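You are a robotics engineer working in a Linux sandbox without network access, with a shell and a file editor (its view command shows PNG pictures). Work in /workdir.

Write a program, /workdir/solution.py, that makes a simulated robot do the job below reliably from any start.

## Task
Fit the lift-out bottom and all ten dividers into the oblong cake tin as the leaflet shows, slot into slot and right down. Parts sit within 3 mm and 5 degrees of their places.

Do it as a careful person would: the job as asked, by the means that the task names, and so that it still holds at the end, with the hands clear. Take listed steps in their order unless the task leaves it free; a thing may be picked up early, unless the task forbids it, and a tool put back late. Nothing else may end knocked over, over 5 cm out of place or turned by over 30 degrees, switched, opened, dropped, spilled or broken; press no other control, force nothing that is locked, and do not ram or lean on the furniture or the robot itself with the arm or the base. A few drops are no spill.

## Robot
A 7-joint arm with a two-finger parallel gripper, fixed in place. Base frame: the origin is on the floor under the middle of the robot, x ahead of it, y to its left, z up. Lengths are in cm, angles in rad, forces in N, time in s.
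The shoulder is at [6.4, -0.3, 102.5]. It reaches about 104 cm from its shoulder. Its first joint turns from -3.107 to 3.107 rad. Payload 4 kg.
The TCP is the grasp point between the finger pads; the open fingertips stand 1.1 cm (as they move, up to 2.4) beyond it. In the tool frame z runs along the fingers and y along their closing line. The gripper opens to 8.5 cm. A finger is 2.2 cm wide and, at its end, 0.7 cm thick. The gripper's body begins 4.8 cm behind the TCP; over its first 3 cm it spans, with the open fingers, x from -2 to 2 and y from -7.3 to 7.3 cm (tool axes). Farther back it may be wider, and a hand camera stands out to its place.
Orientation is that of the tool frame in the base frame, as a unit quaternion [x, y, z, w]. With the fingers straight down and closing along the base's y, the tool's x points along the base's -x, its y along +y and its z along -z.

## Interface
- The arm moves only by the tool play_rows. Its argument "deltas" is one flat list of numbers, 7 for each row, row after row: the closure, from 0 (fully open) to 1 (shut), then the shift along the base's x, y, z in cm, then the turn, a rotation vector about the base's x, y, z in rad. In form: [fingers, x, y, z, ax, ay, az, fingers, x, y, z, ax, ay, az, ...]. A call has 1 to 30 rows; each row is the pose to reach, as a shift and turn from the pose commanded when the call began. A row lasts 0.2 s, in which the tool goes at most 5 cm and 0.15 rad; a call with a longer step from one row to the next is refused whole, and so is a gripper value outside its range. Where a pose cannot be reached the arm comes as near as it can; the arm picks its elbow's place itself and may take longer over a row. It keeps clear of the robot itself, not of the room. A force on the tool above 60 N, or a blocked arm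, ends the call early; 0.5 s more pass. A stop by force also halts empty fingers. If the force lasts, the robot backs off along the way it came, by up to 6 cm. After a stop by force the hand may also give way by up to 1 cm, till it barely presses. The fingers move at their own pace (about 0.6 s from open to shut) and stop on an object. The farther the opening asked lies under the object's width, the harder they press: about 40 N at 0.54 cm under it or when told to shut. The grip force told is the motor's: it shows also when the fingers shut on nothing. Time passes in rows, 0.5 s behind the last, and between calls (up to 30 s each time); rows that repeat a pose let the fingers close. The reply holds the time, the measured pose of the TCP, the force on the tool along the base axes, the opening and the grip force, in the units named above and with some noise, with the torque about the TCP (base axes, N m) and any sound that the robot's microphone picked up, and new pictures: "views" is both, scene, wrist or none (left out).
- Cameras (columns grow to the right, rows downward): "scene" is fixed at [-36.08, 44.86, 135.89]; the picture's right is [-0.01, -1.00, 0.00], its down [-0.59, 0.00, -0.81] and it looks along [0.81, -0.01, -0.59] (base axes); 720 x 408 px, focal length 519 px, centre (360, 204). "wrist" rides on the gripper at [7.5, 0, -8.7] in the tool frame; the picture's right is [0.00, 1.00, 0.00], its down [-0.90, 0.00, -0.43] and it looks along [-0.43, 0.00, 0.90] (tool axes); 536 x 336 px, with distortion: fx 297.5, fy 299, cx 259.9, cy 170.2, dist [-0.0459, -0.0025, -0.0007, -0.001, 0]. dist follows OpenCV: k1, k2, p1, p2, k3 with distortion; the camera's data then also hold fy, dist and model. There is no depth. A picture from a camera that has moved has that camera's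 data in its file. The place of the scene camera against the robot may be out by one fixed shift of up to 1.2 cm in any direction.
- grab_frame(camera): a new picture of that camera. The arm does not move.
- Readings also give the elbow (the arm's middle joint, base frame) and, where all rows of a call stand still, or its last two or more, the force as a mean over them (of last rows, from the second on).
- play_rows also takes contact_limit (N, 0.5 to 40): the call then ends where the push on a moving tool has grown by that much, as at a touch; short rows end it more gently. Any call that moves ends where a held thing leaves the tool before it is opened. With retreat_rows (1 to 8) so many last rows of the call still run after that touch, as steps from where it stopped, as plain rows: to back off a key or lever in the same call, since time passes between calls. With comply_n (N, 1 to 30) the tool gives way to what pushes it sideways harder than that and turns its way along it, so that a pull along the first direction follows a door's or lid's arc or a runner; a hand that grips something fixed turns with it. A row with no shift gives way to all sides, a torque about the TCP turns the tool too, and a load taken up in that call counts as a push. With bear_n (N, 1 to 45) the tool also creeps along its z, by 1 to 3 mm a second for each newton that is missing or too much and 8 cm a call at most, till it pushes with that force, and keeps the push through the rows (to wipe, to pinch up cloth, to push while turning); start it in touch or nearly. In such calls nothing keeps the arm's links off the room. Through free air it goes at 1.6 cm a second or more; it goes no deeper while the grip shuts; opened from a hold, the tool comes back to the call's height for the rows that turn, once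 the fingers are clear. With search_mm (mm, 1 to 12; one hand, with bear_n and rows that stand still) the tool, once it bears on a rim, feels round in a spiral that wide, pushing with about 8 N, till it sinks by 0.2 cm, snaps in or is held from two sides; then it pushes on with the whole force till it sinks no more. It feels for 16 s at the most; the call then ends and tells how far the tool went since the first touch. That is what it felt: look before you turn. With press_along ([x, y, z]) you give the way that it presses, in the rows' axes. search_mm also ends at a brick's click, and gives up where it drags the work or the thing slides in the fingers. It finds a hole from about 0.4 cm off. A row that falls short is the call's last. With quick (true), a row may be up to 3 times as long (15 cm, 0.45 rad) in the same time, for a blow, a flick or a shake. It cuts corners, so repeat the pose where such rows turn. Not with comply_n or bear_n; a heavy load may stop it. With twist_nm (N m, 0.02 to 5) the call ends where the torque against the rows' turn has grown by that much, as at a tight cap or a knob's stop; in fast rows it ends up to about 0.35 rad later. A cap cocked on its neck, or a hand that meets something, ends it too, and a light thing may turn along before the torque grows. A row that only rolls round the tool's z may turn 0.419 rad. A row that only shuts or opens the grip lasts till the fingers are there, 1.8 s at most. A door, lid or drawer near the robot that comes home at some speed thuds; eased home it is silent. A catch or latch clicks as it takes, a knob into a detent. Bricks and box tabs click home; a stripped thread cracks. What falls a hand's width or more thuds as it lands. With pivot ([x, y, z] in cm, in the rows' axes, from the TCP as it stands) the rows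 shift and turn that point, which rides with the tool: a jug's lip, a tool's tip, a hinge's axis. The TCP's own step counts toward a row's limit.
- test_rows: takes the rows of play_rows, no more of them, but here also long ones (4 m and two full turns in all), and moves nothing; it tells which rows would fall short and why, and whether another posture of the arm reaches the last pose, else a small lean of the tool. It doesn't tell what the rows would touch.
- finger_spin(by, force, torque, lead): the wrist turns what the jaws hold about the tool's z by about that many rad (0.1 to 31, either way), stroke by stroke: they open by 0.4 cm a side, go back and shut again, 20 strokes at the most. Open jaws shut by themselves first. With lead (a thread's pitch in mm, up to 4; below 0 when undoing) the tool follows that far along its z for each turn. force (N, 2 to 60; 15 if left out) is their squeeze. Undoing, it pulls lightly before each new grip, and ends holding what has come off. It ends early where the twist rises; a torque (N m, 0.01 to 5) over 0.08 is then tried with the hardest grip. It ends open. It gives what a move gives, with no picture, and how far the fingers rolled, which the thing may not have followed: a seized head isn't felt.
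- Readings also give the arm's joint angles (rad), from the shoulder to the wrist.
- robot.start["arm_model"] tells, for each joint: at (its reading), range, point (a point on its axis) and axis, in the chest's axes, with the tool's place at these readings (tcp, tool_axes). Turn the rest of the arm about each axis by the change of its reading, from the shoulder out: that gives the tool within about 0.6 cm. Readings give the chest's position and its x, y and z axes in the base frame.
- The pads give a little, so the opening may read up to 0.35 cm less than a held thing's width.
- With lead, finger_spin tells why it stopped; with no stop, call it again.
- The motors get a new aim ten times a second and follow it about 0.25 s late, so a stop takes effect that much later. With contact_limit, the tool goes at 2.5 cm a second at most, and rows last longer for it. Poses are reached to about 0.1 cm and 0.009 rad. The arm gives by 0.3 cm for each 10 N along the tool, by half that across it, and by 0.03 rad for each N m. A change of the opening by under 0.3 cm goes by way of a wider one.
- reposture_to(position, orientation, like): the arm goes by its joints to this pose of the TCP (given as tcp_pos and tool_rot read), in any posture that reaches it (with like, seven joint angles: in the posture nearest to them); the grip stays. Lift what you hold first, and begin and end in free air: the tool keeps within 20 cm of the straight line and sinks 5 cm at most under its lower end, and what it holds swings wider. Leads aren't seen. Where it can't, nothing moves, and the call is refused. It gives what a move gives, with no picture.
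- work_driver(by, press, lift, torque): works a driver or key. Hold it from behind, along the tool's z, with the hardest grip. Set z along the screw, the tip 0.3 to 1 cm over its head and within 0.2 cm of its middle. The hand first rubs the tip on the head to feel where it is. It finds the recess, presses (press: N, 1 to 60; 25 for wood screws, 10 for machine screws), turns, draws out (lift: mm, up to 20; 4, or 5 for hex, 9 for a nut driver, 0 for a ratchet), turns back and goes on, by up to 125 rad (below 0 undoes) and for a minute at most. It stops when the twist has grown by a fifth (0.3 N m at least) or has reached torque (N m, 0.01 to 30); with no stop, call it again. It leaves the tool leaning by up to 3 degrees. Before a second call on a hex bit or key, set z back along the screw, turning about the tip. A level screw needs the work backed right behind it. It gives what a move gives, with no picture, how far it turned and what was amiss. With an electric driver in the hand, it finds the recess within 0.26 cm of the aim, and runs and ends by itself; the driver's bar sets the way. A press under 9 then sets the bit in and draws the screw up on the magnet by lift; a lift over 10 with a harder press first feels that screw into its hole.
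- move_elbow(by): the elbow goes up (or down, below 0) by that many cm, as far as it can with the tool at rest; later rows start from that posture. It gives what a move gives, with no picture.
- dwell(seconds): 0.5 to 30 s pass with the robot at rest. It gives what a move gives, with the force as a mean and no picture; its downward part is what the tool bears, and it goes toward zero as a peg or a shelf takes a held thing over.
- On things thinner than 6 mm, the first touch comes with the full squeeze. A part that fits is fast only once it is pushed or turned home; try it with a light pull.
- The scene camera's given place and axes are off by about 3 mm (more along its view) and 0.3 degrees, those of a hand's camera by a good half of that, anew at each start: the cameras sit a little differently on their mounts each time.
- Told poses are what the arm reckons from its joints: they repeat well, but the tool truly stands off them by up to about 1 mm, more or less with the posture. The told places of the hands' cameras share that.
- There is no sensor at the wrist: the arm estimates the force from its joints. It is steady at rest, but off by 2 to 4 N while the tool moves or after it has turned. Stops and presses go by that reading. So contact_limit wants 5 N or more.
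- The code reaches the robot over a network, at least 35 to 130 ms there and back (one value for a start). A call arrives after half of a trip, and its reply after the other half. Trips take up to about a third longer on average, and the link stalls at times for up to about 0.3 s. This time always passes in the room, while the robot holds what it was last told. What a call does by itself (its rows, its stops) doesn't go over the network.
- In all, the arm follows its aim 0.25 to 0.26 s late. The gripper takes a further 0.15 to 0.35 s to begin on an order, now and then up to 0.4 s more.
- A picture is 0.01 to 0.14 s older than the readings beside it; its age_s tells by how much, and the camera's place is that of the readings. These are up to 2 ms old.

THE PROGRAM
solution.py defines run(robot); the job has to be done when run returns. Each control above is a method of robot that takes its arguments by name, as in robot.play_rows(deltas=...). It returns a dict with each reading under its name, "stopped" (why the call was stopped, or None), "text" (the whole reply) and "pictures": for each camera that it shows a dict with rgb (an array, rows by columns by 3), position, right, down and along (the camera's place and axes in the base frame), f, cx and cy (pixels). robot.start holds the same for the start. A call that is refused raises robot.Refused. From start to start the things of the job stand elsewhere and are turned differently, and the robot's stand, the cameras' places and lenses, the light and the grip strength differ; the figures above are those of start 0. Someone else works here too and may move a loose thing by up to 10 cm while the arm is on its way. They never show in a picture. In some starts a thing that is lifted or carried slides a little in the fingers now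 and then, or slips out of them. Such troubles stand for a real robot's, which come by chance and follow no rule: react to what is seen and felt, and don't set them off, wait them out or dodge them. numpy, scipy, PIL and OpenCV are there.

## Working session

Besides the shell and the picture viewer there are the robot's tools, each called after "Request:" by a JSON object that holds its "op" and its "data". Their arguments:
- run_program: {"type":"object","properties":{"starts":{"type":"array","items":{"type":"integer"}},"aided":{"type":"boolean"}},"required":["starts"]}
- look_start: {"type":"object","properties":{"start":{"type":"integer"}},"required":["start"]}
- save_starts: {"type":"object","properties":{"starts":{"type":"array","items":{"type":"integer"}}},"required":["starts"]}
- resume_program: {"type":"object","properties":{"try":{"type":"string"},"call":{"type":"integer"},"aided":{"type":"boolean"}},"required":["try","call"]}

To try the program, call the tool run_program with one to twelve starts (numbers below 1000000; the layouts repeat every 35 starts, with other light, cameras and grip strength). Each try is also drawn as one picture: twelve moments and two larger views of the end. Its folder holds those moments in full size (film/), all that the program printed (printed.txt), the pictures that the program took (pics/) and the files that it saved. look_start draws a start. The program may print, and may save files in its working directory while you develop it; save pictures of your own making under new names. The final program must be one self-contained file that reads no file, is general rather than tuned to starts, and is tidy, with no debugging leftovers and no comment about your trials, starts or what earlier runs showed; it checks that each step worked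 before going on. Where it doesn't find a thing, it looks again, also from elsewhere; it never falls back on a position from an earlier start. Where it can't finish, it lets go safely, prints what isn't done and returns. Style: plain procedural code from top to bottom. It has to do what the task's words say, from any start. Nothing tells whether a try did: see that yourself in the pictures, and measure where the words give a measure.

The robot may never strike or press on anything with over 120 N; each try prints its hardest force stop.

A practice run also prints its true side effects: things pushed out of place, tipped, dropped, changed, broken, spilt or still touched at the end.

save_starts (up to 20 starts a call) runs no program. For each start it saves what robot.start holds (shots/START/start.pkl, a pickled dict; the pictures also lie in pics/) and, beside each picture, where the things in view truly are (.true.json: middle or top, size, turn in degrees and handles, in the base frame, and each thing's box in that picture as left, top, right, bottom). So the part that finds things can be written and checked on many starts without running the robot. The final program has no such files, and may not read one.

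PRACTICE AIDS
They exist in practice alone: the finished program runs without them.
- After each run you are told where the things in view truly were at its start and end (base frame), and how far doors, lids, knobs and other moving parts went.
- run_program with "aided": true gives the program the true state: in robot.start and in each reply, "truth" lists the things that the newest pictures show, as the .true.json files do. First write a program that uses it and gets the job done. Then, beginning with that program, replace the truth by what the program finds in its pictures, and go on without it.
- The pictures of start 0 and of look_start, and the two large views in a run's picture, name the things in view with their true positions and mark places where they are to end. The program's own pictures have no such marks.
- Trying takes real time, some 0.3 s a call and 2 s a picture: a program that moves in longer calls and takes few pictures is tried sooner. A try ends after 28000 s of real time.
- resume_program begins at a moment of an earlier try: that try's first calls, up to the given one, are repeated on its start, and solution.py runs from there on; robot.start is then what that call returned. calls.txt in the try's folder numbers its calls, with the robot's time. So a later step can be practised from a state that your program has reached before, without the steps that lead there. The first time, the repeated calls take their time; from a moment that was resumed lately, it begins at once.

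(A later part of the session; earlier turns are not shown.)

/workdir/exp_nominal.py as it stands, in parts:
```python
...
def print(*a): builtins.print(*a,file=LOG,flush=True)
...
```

```bash
cd /workdir && cp core.py dev/core_v8.py && python3 - <<'E'
import numpy as np
D={
153:"55.6 50.0|55.8 50.0 52.9 47.3 55.7 50.0 58.5 52.8 48.3 57.5 50.7 55.0 53.3 52.5 55.7 50.1 58.2 47.5 60.7 45.1 63.2 42.6",
154:"52.2 53.6|52.2 53.8 49.4 51.0 52.2 53.8 55.0 56.6 44.7 61.2 47.3 58.8 49.7 56.3 52.2 53.9 54.7 51.4 57.2 48.9 59.6 46.4",
155:"48.6 42.9|48.7 43.0 46.0 40.2 48.7 42.9 51.5 45.7 41.3 50.3 43.8 47.9 46.3 45.4 48.7 42.9 51.2 40.5 53.7 38.0 56.2 35.5",
156:"52.1 53.6|52.2 53.6 49.4 50.8 52.2 53.5 55.0 56.3 44.8 61.0 47.2 58.5 49.8 56.0 52.2 53.6 54.6 51.0 57.2 48.6 59.7 46.1",
157:"55.7 42.9|55.8 42.9 53.1 40.1 55.8 42.8 58.6 45.6 48.4 50.2 50.9 47.7 53.4 45.3 55.9 42.8 58.3 40.3 60.8 37.8 63.3 35.4",
158:"45.1 46.6|45.2 46.6 42.3 43.9 45.1 46.7 47.8 49.4 37.7 54.1 40.1 51.6 42.6 49.2 45.1 46.7 47.6 44.2 50.1 41.7 52.5 39.3",
159:"55.7 50.1|55.8 50.1 53.1 47.3 55.8 50.1 58.6 52.8 48.4 57.5 50.9 55.0 53.3 52.5 55.8 50.0 58.3 47.6 60.8 45.1 63.4 42.7",
160:"48.6 50.0|48.6 50.0 45.9 47.2 48.6 50.0 51.4 52.7 41.2 57.3 43.7 54.9 46.2 52.4 48.6 50.0 51.2 47.5 53.6 45.0 56.1 42.5",
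161:"41.5 43.0|41.5 42.9 38.7 40.1 41.5 42.9 44.2 45.6 34.1 50.2 36.5 47.8 39.0 45.4 41.5 42.9 44.0 40.4 46.5 37.9 49.0 35.4",
162:"41.6 50.0|41.6 49.9 38.8 47.1 41.6 49.8 44.4 52.6 34.3 57.3 36.7 54.8 39.1 52.3 41.6 49.8 44.1 47.3 46.6 44.8 49.1 42.4",
163:"48.6 57.1|48.7 57.0 46.0 54.2 48.7 56.9 51.4 59.7 41.2 64.3 43.8 61.9 46.2 59.4 48.7 57.0 51.3 54.5 53.7 52.0 56.2 49.5",
164:"45.1 39.4|45.2 39.3 42.4 36.5 45.1 39.2 47.9 42.0 37.8 46.7 40.2 44.2 42.7 41.7 45.2 39.2 47.6 36.7 50.1 34.3 52.5 31.8",
}
U=np.array([1,-1])/2**.5; V=np.array([1,1])/2**.5
nom=np.array([(0,0)]+[(0,v) for v in(-3.9,0,3.9)]+[(u,0) for u in 3.5*np.arange(-3,4)])
for k,s in D.items():
    t,p=[np.array(x.split(),float) for x in s.split('|')]
    p=p.reshape(-1,2)-t
    e=np.c_[p@U,p@V]-nom
    print(k,'max %.2f'%np.linalg.norm(e,axis=1).max(),'mean',e.mean(0).round(2))
E
```

```text
153 max 0.20 mean [0.06 0.12]
154 max 0.30 mean [-0.16  0.16]
155 max 0.18 mean [0.07 0.12]
156 max 0.19 mean [0.12 0.04]
157 max 0.22 mean [0.17 0.04]
158 max 0.13 mean [-0.05  0.05]
159 max 0.28 mean [0.12 0.07]
160 max 0.13 mean [ 0.06 -0.  ]
161 max 0.23 mean [ 0.1 -0.1]
162 max 0.26 mean [ 0.14 -0.1 ]
163 max 0.26 mean [ 0.19 -0.03]
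164 max 0.23 mean [ 0.15 -0.08]
```

Request:
{"op": "run_program", "data": {"starts": [165,166,167,168,169,170,171,172,173,174,175,176]}}

```text
start 165: the program ran to its end; ended at 473 s after 212 calls; force stops 0; side effects: none; picture: runs/066_start165/film.png
truly, at the start (base frame, cm): lift-out bottom middle [39.2, 26.5, 77.1], turned -45.0 degrees; long divider middle [27.4, 52.5, 76.2], turned 45.0 degrees; long divider middle [30.3, 49.6, 76.2], turned 45.0 degrees; long divider middle [33.3, 46.6, 76.2], turned 45.0 degrees; short divider middle [55.5, 5.3, 76.2], turned -45.0 degrees; short divider middle [58.7, 8.5, 76.2], turned -45.0 degrees; short divider middle [61.9, 11.7, 76.2], turned -45.0 degrees; short divider middle [65.1, 14.8, 76.2], turned -45.0 degrees; short divider middle [68.2, 18.0, 76.2], turned -45.0 degrees; short divider middle [71.4, 21.2, 76.2], turned -45.0 degrees; short divider middle [74.6, 24.4, 76.2], turned -45.0 degrees; divider board middle [48.4, 31.5, 74.3], turned -45.0 degrees
truly, at the end (base frame, cm): lift-out bottom middle [52.1, 39.3, 77.4], turned -45.0 degrees; long divider middle [49.3, 36.5, 76.7], turned 135.0 degrees; long divider middle [52.1, 39.3, 76.7], turned 135.0 degrees; long divider middle [54.8, 42.0, 76.7], turned 135.0 degrees; short divider middle [44.7, 46.6, 76.7], turned 45.0 degrees; short divider middle [47.1, 44.2, 76.7], turned 46.0 degrees; short divider middle [49.6, 41.7, 76.7], turned 45.0 degrees; short divider middle [52.1, 39.2, 76.7], turned 45.0 degrees; short divider middle [54.6, 36.8, 76.7], turned 45.0 degrees; short divider middle [57.1, 34.4, 76.7], turned 45.0 degrees; short divider middle [59.6, 31.9, 76.7], turned 45.0 degrees; oblong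 cake tin middle [52.1, 39.4, 76.4], turned -45.0 degrees; divider board middle [48.4, 31.5, 74.3], turned -45.0 degrees; leaflet middle [65.7, 63.1, 86.3], turned -51.0 degrees
A short divider stopped 2.0 cm over its seat and is lifted out again.
The bottom and all ten dividers are in the tin.

start 166: the program ran to its end; ended at 488 s after 214 calls; force stops 0; side effects: none; picture: runs/066_start166/film.png
truly, at the start (base frame, cm): lift-out bottom middle [32.2, 40.7, 77.1], turned -45.0 degrees; long divider middle [20.3, 66.7, 76.2], turned 45.0 degrees; long divider middle [23.3, 63.7, 76.2], turned 45.0 degrees; long divider middle [26.2, 60.7, 76.2], turned 45.0 degrees; short divider middle [48.4, 19.4, 76.2], turned -45.0 degrees; short divider middle [51.6, 22.6, 76.2], turned -45.0 degrees; short divider middle [54.8, 25.8, 76.2], turned -45.0 degrees; short divider middle [58.0, 29.0, 76.2], turned -45.0 degrees; short divider middle [61.2, 32.2, 76.2], turned -45.0 degrees; short divider middle [64.3, 35.4, 76.2], turned -45.0 degrees; short divider middle [67.5, 38.5, 76.2], turned -45.0 degrees; divider board middle [41.4, 45.6, 74.3], turned -45.0 degrees
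truly, at the end (base frame, cm): lift-out bottom middle [45.1, 53.5, 77.4], turned -46.0 degrees; long divider middle [42.3, 50.8, 76.7], turned 134.0 degrees; long divider middle [45.1, 53.6, 76.7], turned 134.0 degrees; long divider middle [47.9, 56.3, 76.7], turned 134.0 degrees; short divider middle [37.8, 61.1, 76.7], turned 44.0 degrees; short divider middle [40.3, 58.6, 76.7], turned 44.0 degrees; short divider middle [42.8, 56.1, 76.7], turned 44.0 degrees; short divider middle [45.2, 53.6, 76.7], turned 44.0 degrees; short divider middle [47.6, 51.1, 76.7], turned 44.0 degrees; short divider middle [50.1, 48.6, 76.7], turned 44.0 degrees; short divider middle [52.5, 46.1, 76.7], turned 44.0 degrees; oblong cake tin middle [45.1, 53.6, 76.4], turned -45.0 degrees; divider board middle [41.4, 45.6, 74.3], turned -45.0 degrees; leaflet middle [60.6, 77.0, 86.3], turned -42.0 degrees
A part has slipped out of the fingers.
A part has slipped out of the fingers.
A short divider stopped 3.5 cm over its seat and is lifted out again.
The bottom and all ten dividers are in the tin.

start 167: the program ran to its end; ended at 473 s after 201 calls; force stops 0; side effects: none; picture: runs/066_start167/film.png
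truly, at the start (base frame, cm): lift-out bottom middle [42.8, 37.1, 77.1], turned -45.0 degrees; long divider middle [30.9, 63.1, 76.2], turned 45.0 degrees; long divider middle [33.9, 60.2, 76.2], turned 45.0 degrees; long divider middle [36.8, 57.2, 76.2], turned 45.0 degrees; short divider middle [59.0, 15.9, 76.2], turned -45.0 degrees; short divider middle [62.2, 19.1, 76.2], turned -45.0 degrees; short divider middle [65.4, 22.3, 76.2], turned -45.0 degrees; short divider middle [68.6, 25.5, 76.2], turned -45.0 degrees; short divider middle [71.8, 28.6, 76.2], turned -45.0 degrees; short divider middle [75.0, 31.8, 76.2], turned -45.0 degrees; short divider middle [78.1, 35.0, 76.2], turned -45.0 degrees; divider board middle [52.0, 42.1, 74.3], turned -45.0 degrees; oblong cake tin middle [55.7, 50.1, 76.4], turned -45.0 degrees
truly, at the end (base frame, cm): lift-out bottom middle [55.6, 50.1, 77.4], turned -45.0 degrees; long divider middle [52.9, 47.2, 76.7], turned 135.0 degrees; long divider middle [55.6, 50.0, 76.7], turned 135.0 degrees; long divider middle [58.3, 52.8, 76.7], turned 135.0 degrees; short divider middle [48.2, 57.4, 76.7], turned 45.0 degrees; short divider middle [50.6, 55.0, 76.7], turned 45.0 degrees; short divider middle [53.2, 52.5, 76.7], turned 45.0 degrees; short divider middle [55.6, 50.0, 76.7], turned 45.0 degrees; short divider middle [58.1, 47.5, 76.7], turned 45.0 degrees; short divider middle [60.6, 45.1, 76.7], turned 45.0 degrees; short divider middle [63.0, 42.6, 76.7], turned 45.0 degrees; oblong cake tin middle [55.7, 50.0, 76.4], turned -45.0 degrees; divider board middle [52.0, 42.1, 74.3], turned -45.0 degrees; leaflet middle [70.2, 69.2, 86.3], turned -47.0 degrees
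A long divider stopped 0.9 cm over its seat and is lifted out again.
The bottom and all ten dividers are in the tin.

start 168: the program ran to its end; ended at 468 s after 202 calls; force stops 0; side effects: none; picture: runs/066_start168/film.png
truly, at the start (base frame, cm): lift-out bottom middle [28.6, 37.1, 77.1], turned -45.0 degrees; long divider middle [16.8, 63.1, 76.2], turned 45.0 degrees; long divider middle [19.7, 60.2, 76.2], turned 45.0 degrees; long divider middle [22.7, 57.2, 76.2], turned 45.0 degrees; short divider middle [44.9, 15.9, 76.2], turned -45.0 degrees; short divider middle [48.1, 19.1, 76.2], turned -45.0 degrees; short divider middle [51.3, 22.3, 76.2], turned -45.0 degrees; short divider middle [54.4, 25.5, 76.2], turned -45.0 degrees; short divider middle [57.6, 28.6, 76.2], turned -45.0 degrees; short divider middle [60.8, 31.8, 76.2], turned -45.0 degrees; short divider middle [64.0, 35.0, 76.2], turned -45.0 degrees; divider board middle [37.8, 42.1, 74.3], turned -45.0 degrees; folded maroon t-shirt middle [71.2, 11.4, 76.1], turned -44.0 degrees; oblong cake tin middle [41.6, 50.1, 76.4], turned -45.0 degrees; folded grey t-shirt middle [71.5, 12.4, 74.0], turned -46.0 degrees
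truly, at the end (base frame, cm): lift-out bottom middle [41.5, 50.1, 77.4], turned -45.0 degrees; long divider middle [38.7, 47.3, 76.7], turned 135.0 degrees; long divider middle [41.5, 50.0, 76.7], turned 135.0 degrees; long divider middle [44.2, 52.8, 76.7], turned 135.0 degrees; short divider middle [34.0, 57.4, 76.7], turned 45.0 degrees; short divider middle [36.6, 55.0, 76.7], turned 45.0 degrees; short divider middle [39.0, 52.5, 76.7], turned 45.0 degrees; short divider middle [41.5, 50.0, 76.7], turned 46.0 degrees; short divider middle [44.0, 47.6, 76.7], turned 45.0 degrees; short divider middle [46.5, 45.1, 76.7], turned 45.0 degrees; short divider middle [48.9, 42.6, 76.7], turned 45.0 degrees; oblong cake tin middle [41.5, 50.0, 76.4], turned -45.0 degrees; divider board middle [37.8, 42.1, 74.3], turned -45.0 degrees; leaflet middle [66.7, 60.3, 86.3], turned -47.0 degrees
A short divider stopped 2.3 cm over its seat and is lifted out again.
The bottom and all ten dividers are in the tin.

start 169: the program ran to its end; ended at 437 s after 189 calls; force stops 0; side effects: none; picture: runs/066_start169/film.png
truly, at the start (base frame, cm): lift-out bottom middle [32.2, 33.6, 77.1], turned -45.0 degrees; long divider middle [20.3, 59.6, 76.2], turned 45.0 degrees; long divider middle [23.3, 56.6, 76.2], turned 45.0 degrees; long divider middle [26.2, 53.7, 76.2], turned 45.0 degrees; short divider middle [48.4, 12.4, 76.2], turned -45.0 degrees; short divider middle [51.6, 15.6, 76.2], turned -45.0 degrees; short divider middle [54.8, 18.7, 76.2], turned -45.0 degrees; short divider middle [58.0, 21.9, 76.2], turned -45.0 degrees; short divider middle [61.2, 25.1, 76.2], turned -45.0 degrees; short divider middle [64.3, 28.3,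 76.2], turned -45.0 degrees; short divider middle [67.5, 31.5, 76.2], turned -45.0 degrees; divider board middle [41.4, 38.5, 74.3], turned -45.0 degrees; oblong cake tin middle [45.1, 46.5, 76.4], turned -45.0 degrees; green t-shirt middle [6.8, 69.0, 76.0], its own corners (two of the hem, then the upper outer ends) [[5.1, 73.7, 73.6], [6.3, 67.6, 76.1], [6.8, 81.6, 73.6], [-1.2, 65.3, 73.5]], the middle of its top edge [19.4, 70.2, 73.7], 20% lying open
truly, at the end (base frame, cm): lift-out bottom middle [45.1, 46.6, 77.4], turned -45.0 degrees; long divider middle [42.3, 43.8, 76.7], turned 135.0 degrees; long divider middle [45.1, 46.6, 76.7], turned 135.0 degrees; long divider middle [47.8, 49.4, 76.7], turned 135.0 degrees; short divider middle [37.6, 54.0, 76.7], turned 45.0 degrees; short divider middle [40.1, 51.6, 76.7], turned 45.0 degrees; short divider middle [42.6, 49.1, 76.7], turned 46.0 degrees; short divider middle [45.1, 46.7, 76.7], turned 46.0 degrees; short divider middle [47.6, 44.2, 76.7], turned 46.0 degrees; short divider middle [50.1, 41.7, 76.7], turned 46.0 degrees; short divider middle [52.5, 39.3, 76.7], turned 45.0 degrees; oblong cake tin middle [45.0, 46.6, 76.4], turned -45.0 degrees; divider board middle [41.4, 38.5, 74.3], turned -45.0 degrees; leaflet middle [63.4, 63.3, 86.3], turned -36.0 degrees
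The bottom and all ten dividers are in the tin.

start 170: the program ran to its end; ended at 456 s after 192 calls; force stops 0; side effects: none; picture: runs/066_start170/film.png
truly, at the start (base frame, cm): lift-out bottom middle [42.8, 37.1, 77.1], turned -45.0 degrees; long divider middle [30.9, 63.1, 76.2], turned 45.0 degrees; long divider middle [33.9, 60.2, 76.2], turned 45.0 degrees; long divider middle [36.8, 57.2, 76.2], turned 45.0 degrees; short divider middle [59.0, 15.9, 76.2], turned -45.0 degrees; short divider middle [62.2, 19.1, 76.2], turned -45.0 degrees; short divider middle [65.4, 22.3, 76.2], turned -45.0 degrees; short divider middle [68.6, 25.5, 76.2], turned -45.0 degrees; short divider middle [71.8, 28.6, 76.2], turned -45.0 degrees; short divider middle [75.0, 31.8, 76.2], turned -45.0 degrees; short divider middle [78.1, 35.0, 76.2], turned -45.0 degrees; divider board middle [52.0, 42.1, 74.3], turned -45.0 degrees
truly, at the end (base frame, cm): lift-out bottom middle [55.8, 50.0, 77.4], turned -45.0 degrees; long divider middle [53.0, 47.3, 76.7], turned 135.0 degrees; long divider middle [55.8, 50.1, 76.7], turned 135.0 degrees; long divider middle [58.5, 52.8, 76.7], turned 135.0 degrees; short divider middle [48.4, 57.5, 76.7], turned 45.0 degrees; short divider middle [50.8, 55.0, 76.7], turned 45.0 degrees; short divider middle [53.4, 52.5, 76.7], turned 45.0 degrees; short divider middle [55.8, 50.0, 76.7], turned 45.0 degrees; short divider middle [58.3, 47.6, 76.7], turned 45.0 degrees; short divider middle [60.7, 45.1, 76.7], turned 45.0 degrees; short divider middle [63.2, 42.7, 76.7], turned 45.0 degrees; oblong cake tin middle [55.7, 50.0, 76.4], turned -45.0 degrees; divider board middle [52.0, 42.1, 74.3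], turned -45.0 degrees; leaflet middle [69.4, 71.2, 86.3], turned -49.0 degrees
A part has slipped out of the fingers.
The bottom and all ten dividers are in the tin.

start 171: the program ran to its end; ended at 509 s after 219 calls; force stops 0; side effects: none; picture: runs/066_start171/film.png
truly, at the start (base frame, cm): lift-out bottom middle [35.7, 37.1, 77.1], turned -45.0 degrees; long divider middle [23.8, 63.1, 76.2], turned 45.0 degrees; long divider middle [26.8, 60.2, 76.2], turned 45.0 degrees; long divider middle [29.8, 57.2, 76.2], turned 45.0 degrees; short divider middle [52.0, 15.9, 76.2], turned -45.0 degrees; short divider middle [55.2, 19.1, 76.2], turned -45.0 degrees; short divider middle [58.3, 22.3, 76.2], turned -45.0 degrees; short divider middle [61.5, 25.5, 76.2], turned -45.0 degrees; short divider middle [64.7, 28.6, 76.2], turned -45.0 degrees; short divider middle [67.9, 31.8, 76.2], turned -45.0 degrees; short divider middle [71.1, 35.0, 76.2], turned -45.0 degrees; divider board middle [44.9, 42.1, 74.3], turned -45.0 degrees; oblong cake tin middle [48.6, 50.1, 76.4], turned -45.0 degrees
truly, at the end (base frame, cm): lift-out bottom middle [48.5, 50.1, 77.4], turned -44.0 degrees; long divider middle [45.9, 47.2, 76.7], turned 136.0 degrees; long divider middle [48.6, 50.0, 76.7], turned 136.0 degrees; long divider middle [51.3, 52.8, 76.7], turned 136.0 degrees; short divider middle [41.1, 57.3, 76.7], turned 46.0 degrees; short divider middle [43.6, 54.9, 76.7], turned 46.0 degrees; short divider middle [46.1, 52.4, 76.7], turned 46.0 degrees; short divider middle [48.6, 50.0, 76.7], turned 46.0 degrees; short divider middle [51.1, 47.6, 76.7], turned 46.0 degrees; short divider middle [53.6, 45.2, 76.7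], turned 46.0 degrees; short divider middle [56.1, 42.7, 76.7], turned 46.0 degrees; oblong cake tin middle [48.6, 50.1, 76.4], turned -45.0 degrees; divider board middle [44.9, 42.1, 74.3], turned -45.0 degrees; leaflet middle [66.0, 67.6, 86.3], turned -38.0 degrees
A short divider stopped 2.0 cm over its seat and is lifted out again.
A short divider stopped 2.0 cm over its seat and is lifted out again.
A short divider stopped 2.3 cm over its seat and is lifted out again.
The bottom and all ten dividers are in the tin.

start 172: the program ran to its end; ended at 443 s after 187 calls; force stops 0; side effects: none; picture: runs/066_start172/film.png
truly, at the start (base frame, cm): lift-out bottom middle [35.7, 37.1, 77.1], turned -45.0 degrees; long divider middle [23.8, 63.1, 76.2], turned 45.0 degrees; long divider middle [26.8, 60.2, 76.2], turned 45.0 degrees; long divider middle [29.8, 57.2, 76.2], turned 45.0 degrees; short divider middle [52.0, 15.9, 76.2], turned -45.0 degrees; short divider middle [55.2, 19.1, 76.2], turned -45.0 degrees; short divider middle [58.3, 22.3, 76.2], turned -45.0 degrees; short divider middle [61.5, 25.5, 76.2], turned -45.0 degrees; short divider middle [64.7, 28.6, 76.2], turned -45.0 degrees; short divider middle [67.9, 31.8, 76.2], turned -45.0 degrees; short divider middle [71.1, 35.0, 76.2], turned -45.0 degrees; divider board middle [44.9, 42.1, 74.3], turned -45.0 degrees; oblong cake tin middle [48.6, 50.1, 76.4], turned -45.0 degrees
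truly, at the end (base frame, cm): lift-out bottom middle [48.7, 50.1, 77.4], turned -45.0 degrees; long divider middle [45.9, 47.4, 76.7], turned 135.0 degrees; long divider middle [48.7, 50.1, 76.7], turned 135.0 degrees; long divider middle [51.5, 52.9, 76.7], turned 135.0 degrees; short divider middle [41.3, 57.6, 76.7], turned 45.0 degrees; short divider middle [43.8, 55.1, 76.7], turned 45.0 degrees; short divider middle [46.3, 52.6, 76.7], turned 45.0 degrees; short divider middle [48.7, 50.1, 76.7], turned 45.0 degrees; short divider middle [51.2, 47.7, 76.7], turned 45.0 degrees; short divider middle [53.7, 45.2, 76.7], turned 45.0 degrees; short divider middle [56.1, 42.8, 76.7], turned 45.0 degrees; oblong cake tin middle [48.6, 50.1, 76.4], turned -45.0 degrees; divider board middle [44.9, 42.1, 74.3], turned -45.0 degrees; leaflet middle [68.4, 67.8, 86.3], turned -40.0 degrees
The bottom and all ten dividers are in the tin.

start 173: the program ran to its end; ended at 456 s after 204 calls; force stops 0; side effects: none; picture: runs/066_start173/film.png
truly, at the start (base frame, cm): lift-out bottom middle [28.6, 37.1, 77.1], turned -45.0 degrees; long divider middle [16.8, 63.1, 76.2], turned 45.0 degrees; long divider middle [19.7, 60.2, 76.2], turned 45.0 degrees; long divider middle [22.7, 57.2, 76.2], turned 45.0 degrees; short divider middle [44.9, 15.9, 76.2], turned -45.0 degrees; short divider middle [48.1, 19.1, 76.2], turned -45.0 degrees; short divider middle [51.3, 22.3, 76.2], turned -45.0 degrees; short divider middle [54.4, 25.5, 76.2], turned -45.0 degrees; short divider middle [57.6, 28.6, 76.2], turned -45.0 degrees; short divider middle [60.8, 31.8, 76.2], turned -45.0 degrees; short divider middle [64.0, 35.0, 76.2],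 turned -45.0 degrees; folded maroon t-shirt middle [71.2, 11.4, 76.1], turned -44.0 degrees; folded grey t-shirt middle [71.5, 12.4, 74.0], turned -46.0 degrees
truly, at the end (base frame, cm): lift-out bottom middle [41.6, 50.0, 77.4], turned -45.0 degrees; long divider middle [38.8, 47.2, 76.7], turned 135.0 degrees; long divider middle [41.6, 50.0, 76.7], turned 135.0 degrees; long divider middle [44.3, 52.7, 76.7], turned 135.0 degrees; short divider middle [34.1, 57.3, 76.7], turned 45.0 degrees; short divider middle [36.6, 54.9, 76.7], turned 45.0 degrees; short divider middle [39.1, 52.5, 76.7], turned 45.0 degrees; short divider middle [41.6, 50.0, 76.7], turned 45.0 degrees; short divider middle [44.1, 47.5, 76.7], turned 45.0 degrees; short divider middle [46.5, 45.0, 76.7], turned 45.0 degrees; short divider middle [49.0, 42.7, 76.7], turned 45.0 degrees; oblong cake tin middle [41.5, 50.1, 76.4], turned -45.0 degrees; divider board middle [37.8, 42.1, 74.3], turned -45.0 degrees; leaflet middle [69.0, 57.9, 86.3], turned -46.0 degrees
A part has slipped out of the fingers.
The bottom and all ten dividers are in the tin.

start 174: the program ran to its end; ended at 446 s after 197 calls; force stops 0; side effects: none; picture: runs/066_start174/film.png
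truly, at the start (base frame, cm): lift-out bottom middle [35.7, 37.1, 77.1], turned -45.0 degrees; long divider middle [23.8, 63.1, 76.2], turned 45.0 degrees; long divider middle [26.8, 60.2, 76.2], turned 45.0 degrees; long divider middle [29.8, 57.2, 76.2], turned 45.0 degrees; short divider middle [52.0, 15.9, 76.2], turned -45.0 degrees; short divider middle [55.2, 19.1, 76.2], turned -45.0 degrees; short divider middle [58.3, 22.3, 76.2], turned -45.0 degrees; short divider middle [61.5, 25.5, 76.2], turned -45.0 degrees; short divider middle [64.7, 28.6, 76.2], turned -45.0 degrees; short divider middle [67.9, 31.8, 76.2], turned -45.0 degrees; short divider middle [71.1, 35.0, 76.2], turned -45.0 degrees; green t-shirt middle [10.3, 72.5, 76.0], its own corners (two of the hem, then the upper outer ends) [[8.6, 77.2, 73.6], [9.8, 71.1, 76.1], [10.4, 85.1, 73.6], [2.3, 68.8, 73.5]], the middle of its top edge [22.9, 73.8, 73.7], 20% lying open; divider board middle [44.9, 42.1, 74.3], turned -45.0 degrees; oblong cake tin middle [48.6, 50.1, 76.4], turned -45.0 degrees
truly, at the end (base frame, cm): lift-out bottom middle [48.6, 50.0, 77.4], turned -45.0 degrees; long divider middle [45.8, 47.3, 76.7], turned 135.0 degrees; long divider middle [48.5, 50.0, 76.7], turned 135.0 degrees; long divider middle [51.3, 52.8, 76.7], turned 135.0 degrees; short divider middle [41.2, 57.5, 76.7], turned 45.0 degrees; short divider middle [43.7, 55.0, 76.7], turned 45.0 degrees; short divider middle [46.1, 52.5, 76.7], turned 45.0 degrees; short divider middle [48.6, 50.1, 76.7], turned 45.0 degrees; short divider middle [51.1, 47.6, 76.7], turned 45.0 degrees; short divider middle [53.5, 45.1, 76.7], turned 45.0 degrees; short divider middle [56.0, 42.6, 76.7], turned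 45.0 degrees; oblong cake tin middle [48.6, 50.1, 76.4], turned -45.0 degrees; divider board middle [44.9, 42.1, 74.3], turned -45.0 degrees; leaflet middle [69.5, 64.0, 86.3], turned -54.0 degrees
The bottom and all ten dividers are in the tin.

start 175: the program ran to its end; ended at 465 s after 203 calls; force stops 0; side effects: none; picture: runs/066_start175/film.png
truly, at the start (base frame, cm): lift-out bottom middle [28.6, 44.2, 77.1], turned -45.0 degrees; long divider middle [16.8, 70.2, 76.2], turned 45.0 degrees; long divider middle [19.7, 67.2, 76.2], turned 45.0 degrees; long divider middle [22.7, 64.3, 76.2], turned 45.0 degrees; short divider middle [44.9, 23.0, 76.2], turned -45.0 degrees; short divider middle [48.1, 26.2, 76.2], turned -45.0 degrees; short divider middle [51.3, 29.3, 76.2], turned -45.0 degrees; short divider middle [54.4, 32.5, 76.2], turned -45.0 degrees; short divider middle [57.6, 35.7, 76.2], turned -45.0 degrees; short divider middle [60.8, 38.9, 76.2], turned -45.0 degrees; short divider middle [64.0, 42.1, 76.2], turned -45.0 degrees; folded maroon t-shirt middle [71.2, 18.5, 76.1], turned -44.0 degrees; folded grey t-shirt middle [71.5, 19.4, 74.0], turned -46.0 degrees
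truly, at the end (base frame, cm): lift-out bottom middle [41.6, 57.2, 77.4], turned -45.0 degrees; long divider middle [38.8, 54.5, 76.7], turned 135.0 degrees; long divider middle [41.6, 57.3, 76.7], turned 135.0 degrees; long divider middle [44.3, 60.1, 76.7], turned 135.0 degrees; short divider middle [34.1, 64.8, 76.7], turned 45.0 degrees; short divider middle [36.6, 62.3, 76.7], turned 45.0 degrees; short divider middle [39.1, 59.8, 76.7], turned 45.0 degrees; short divider middle [41.6, 57.4, 76.7], turned 45.0 degrees; short divider middle [44.1, 54.9, 76.7], turned 45.0 degrees; short divider middle [46.5, 52.4, 76.7], turned 45.0 degrees; short divider middle [49.0, 50.0, 76.7], turned 46.0 degrees; oblong cake tin middle [41.6, 57.2, 76.4], turned -45.0 degrees; divider board middle [37.8, 49.1, 74.3], turned -45.0 degrees; leaflet middle [54.5, 79.0, 86.3], turned -38.0 degrees
A part has slipped out of the fingers.
A short divider stopped 3.5 cm over its seat and is lifted out again.
The bottom and all ten dividers are in the tin.

start 176: the program ran to its end; ended at 450 s after 194 calls; force stops 0; side effects: none; picture: runs/066_start176/film.png
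truly, at the start (base frame, cm): lift-out bottom middle [39.2, 33.6, 77.1], turned -45.0 degrees; long divider middle [27.4, 59.6, 76.2], turned 45.0 degrees; long divider middle [30.3, 56.6, 76.2], turned 45.0 degrees; long divider middle [33.3, 53.7, 76.2], turned 45.0 degrees; short divider middle [55.5, 12.4, 76.2], turned -45.0 degrees; short divider middle [58.7, 15.6, 76.2], turned -45.0 degrees; short divider middle [61.9, 18.7, 76.2], turned -45.0 degrees; short divider middle [65.1, 21.9, 76.2], turned -45.0 degrees; short divider middle [68.2, 25.1, 76.2], turned -45.0 degrees; short divider middle [71.4, 28.3, 76.2], turned -45.0 degrees; short divider middle [74.6, 31.5, 76.2], turned -45.0 degrees; folded maroon t-shirt middle [81.8, 7.9, 76.1], turned -44.0 degrees; folded grey t-shirt middle [82.1, 8.8, 74.0], turned -46.0 degrees
truly, at the end (base frame, cm): lift-out bottom middle [52.2, 46.5, 77.4], turned -45.0 degrees; long divider middle [49.4, 43.7, 76.7], turned 135.0 degrees; long divider middle [52.1, 46.5, 76.7], turned 135.0 degrees; long divider middle [54.9, 49.3, 76.7], turned 135.0 degrees; short divider middle [44.7, 53.9, 76.7], turned 45.0 degrees; short divider middle [47.2, 51.4, 76.7], turned 45.0 degrees; short divider middle [49.7, 49.0, 76.7], turned 46.0 degrees; short divider middle [52.2, 46.5, 76.7], turned 45.0 degrees; short divider middle [54.7, 44.1, 76.7], turned 45.0 degrees; short divider middle [57.2, 41.7, 76.7], turned 45.0 degrees; short divider middle [59.7, 39.2, 76.7], turned 46.0 degrees; oblong cake tin middle [52.2, 46.5, 76.4], turned -45.0 degrees; divider board middle [48.4, 38.5, 74.3], turned -45.0 degrees; leaflet middle [66.1, 69.0, 86.3], turned -38.0 degrees
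The bottom and all ten dividers are in the tin.
```

```bash
cd /workdir && cmp solution.py runs/066_start176/solution.py && cmp solution.py core.py && echo unchanged && grep -nE "open\(|pickle|truth|import " solution.py; awk 'length>100' solution.py | wc -l; echo "slips: $(cat runs/06[56]_start*/printed.txt | grep -c slipped) in $(grep -l slipped runs/06[56]_start*/printed.txt | wc -l) tries; retries: $(cat runs/06[56]_start*/printed.txt | grep -c 'lifted out') in $(grep -l 'lifted out' runs/06[56]_start*/printed.txt | wc -l) tries"; python3 - <<'E'
import numpy as np
D={
165:"52.1 39.4|52.1 39.3 49.3 36.5 52.1 39.3 54.8 42.0 44.7 46.6 47.1 44.2 49.6 41.7 52.1 39.2 54.6 36.8 57.1 34.4 59.6 31.9",
166:"45.1 53.6|45.1 53.5 42.3 50.8 45.1 53.6 47.9 56.3 37.8 61.1 40.3 58.6 42.8 56.1 45.2 53.6 47.6 51.1 50.1 48.6 52.5 46.1",
167:"55.7 50.0|55.6 50.1 52.9 47.2 55.6 50.0 58.3 52.8 48.2 57.4 50.6 55.0 53.2 52.5 55.6 50.0 58.1 47.5 60.6 45.1 63.0 42.6",
168:"41.5 50.0|41.5 50.1 38.7 47.3 41.5 50.0 44.2 52.8 34.0 57.4 36.6 55.0 39.0 52.5 41.5 50.0 44.0 47.6 46.5 45.1 48.9 42.6",
169:"45.0 46.6|45.1 46.6 42.3 43.8 45.1 46.6 47.8 49.4 37.6 54.0 40.1 51.6 42.6 49.1 45.1 46.7 47.6 44.2 50.1 41.7 52.5 39.3",
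170:"55.7 50.0|55.8 50.0 53.0 47.3 55.8 50.1 58.5 52.8 48.4 57.5 50.8 55.0 53.4 52.5 55.8 50.0 58.3 47.6 60.7 45.1 63.2 42.7",
171:"48.6 50.1|48.5 50.1 45.9 47.2 48.6 50.0 51.3 52.8 41.1 57.3 43.6 54.9 46.1 52.4 48.6 50.0 51.1 47.6 53.6 45.2 56.1 42.7",
172:"48.6 50.1|48.7 50.1 45.9 47.4 48.7 50.1 51.5 52.9 41.3 57.6 43.8 55.1 46.3 52.6 48.7 50.1 51.2 47.7 53.7 45.2 56.1 42.8",
173:"41.5 50.1|41.6 50.0 38.8 47.2 41.6 50.0 44.3 52.7 34.1 57.3 36.6 54.9 39.1 52.5 41.6 50.0 44.1 47.5 46.5 45.0 49.0 42.7",
174:"48.6 50.1|48.6 50.0 45.8 47.3 48.5 50.0 51.3 52.8 41.2 57.5 43.7 55.0 46.1 52.5 48.6 50.1 51.1 47.6 53.5 45.1 56.0 42.6",
175:"41.6 57.2|41.6 57.2 38.8 54.5 41.6 57.3 44.3 60.1 34.1 64.8 36.6 62.3 39.1 59.8 41.6 57.4 44.1 54.9 46.5 52.4 49.0 50.0",
176:"52.2 46.5|52.2 46.5 49.4 43.7 52.1 46.5 54.9 49.3 44.7 53.9 47.2 51.4 49.7 49.0 52.2 46.5 54.7 44.1 57.2 41.7 59.7 39.2",
}
U=np.array([1,-1])/2**.5; V=np.array([1,1])/2**.5
nom=np.array([(0,0)]+[(0,v) for v in(-3.9,0,3.9)]+[(u,0) for u in 3.5*np.arange(-3,4)])
print([round(float(np.linalg.norm(np.c_[(p:=np.array(s.split('|')[1].split(),float).reshape(-1,2)-np.array(s.split('|')[0].split(),float))@U,p@V]-nom,axis=1).max()),2) for s in D.values()])
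E
```

```text
unchanged
10:import contextlib
11:import itertools
12:from types import SimpleNamespace
14:import cv2
15:import numpy as np
16:from numpy.linalg import inv, norm
17:from scipy.optimize import least_squares
18:from scipy.spatial.transform import Rotation
0
slips: 6 in 5 tries; retries: 14 in 10 tries
[0.23, 0.18, 0.16, 0.1, 0.16, 0.18, 0.24, 0.18, 0.23, 0.14, 0.23, 0.16]
```

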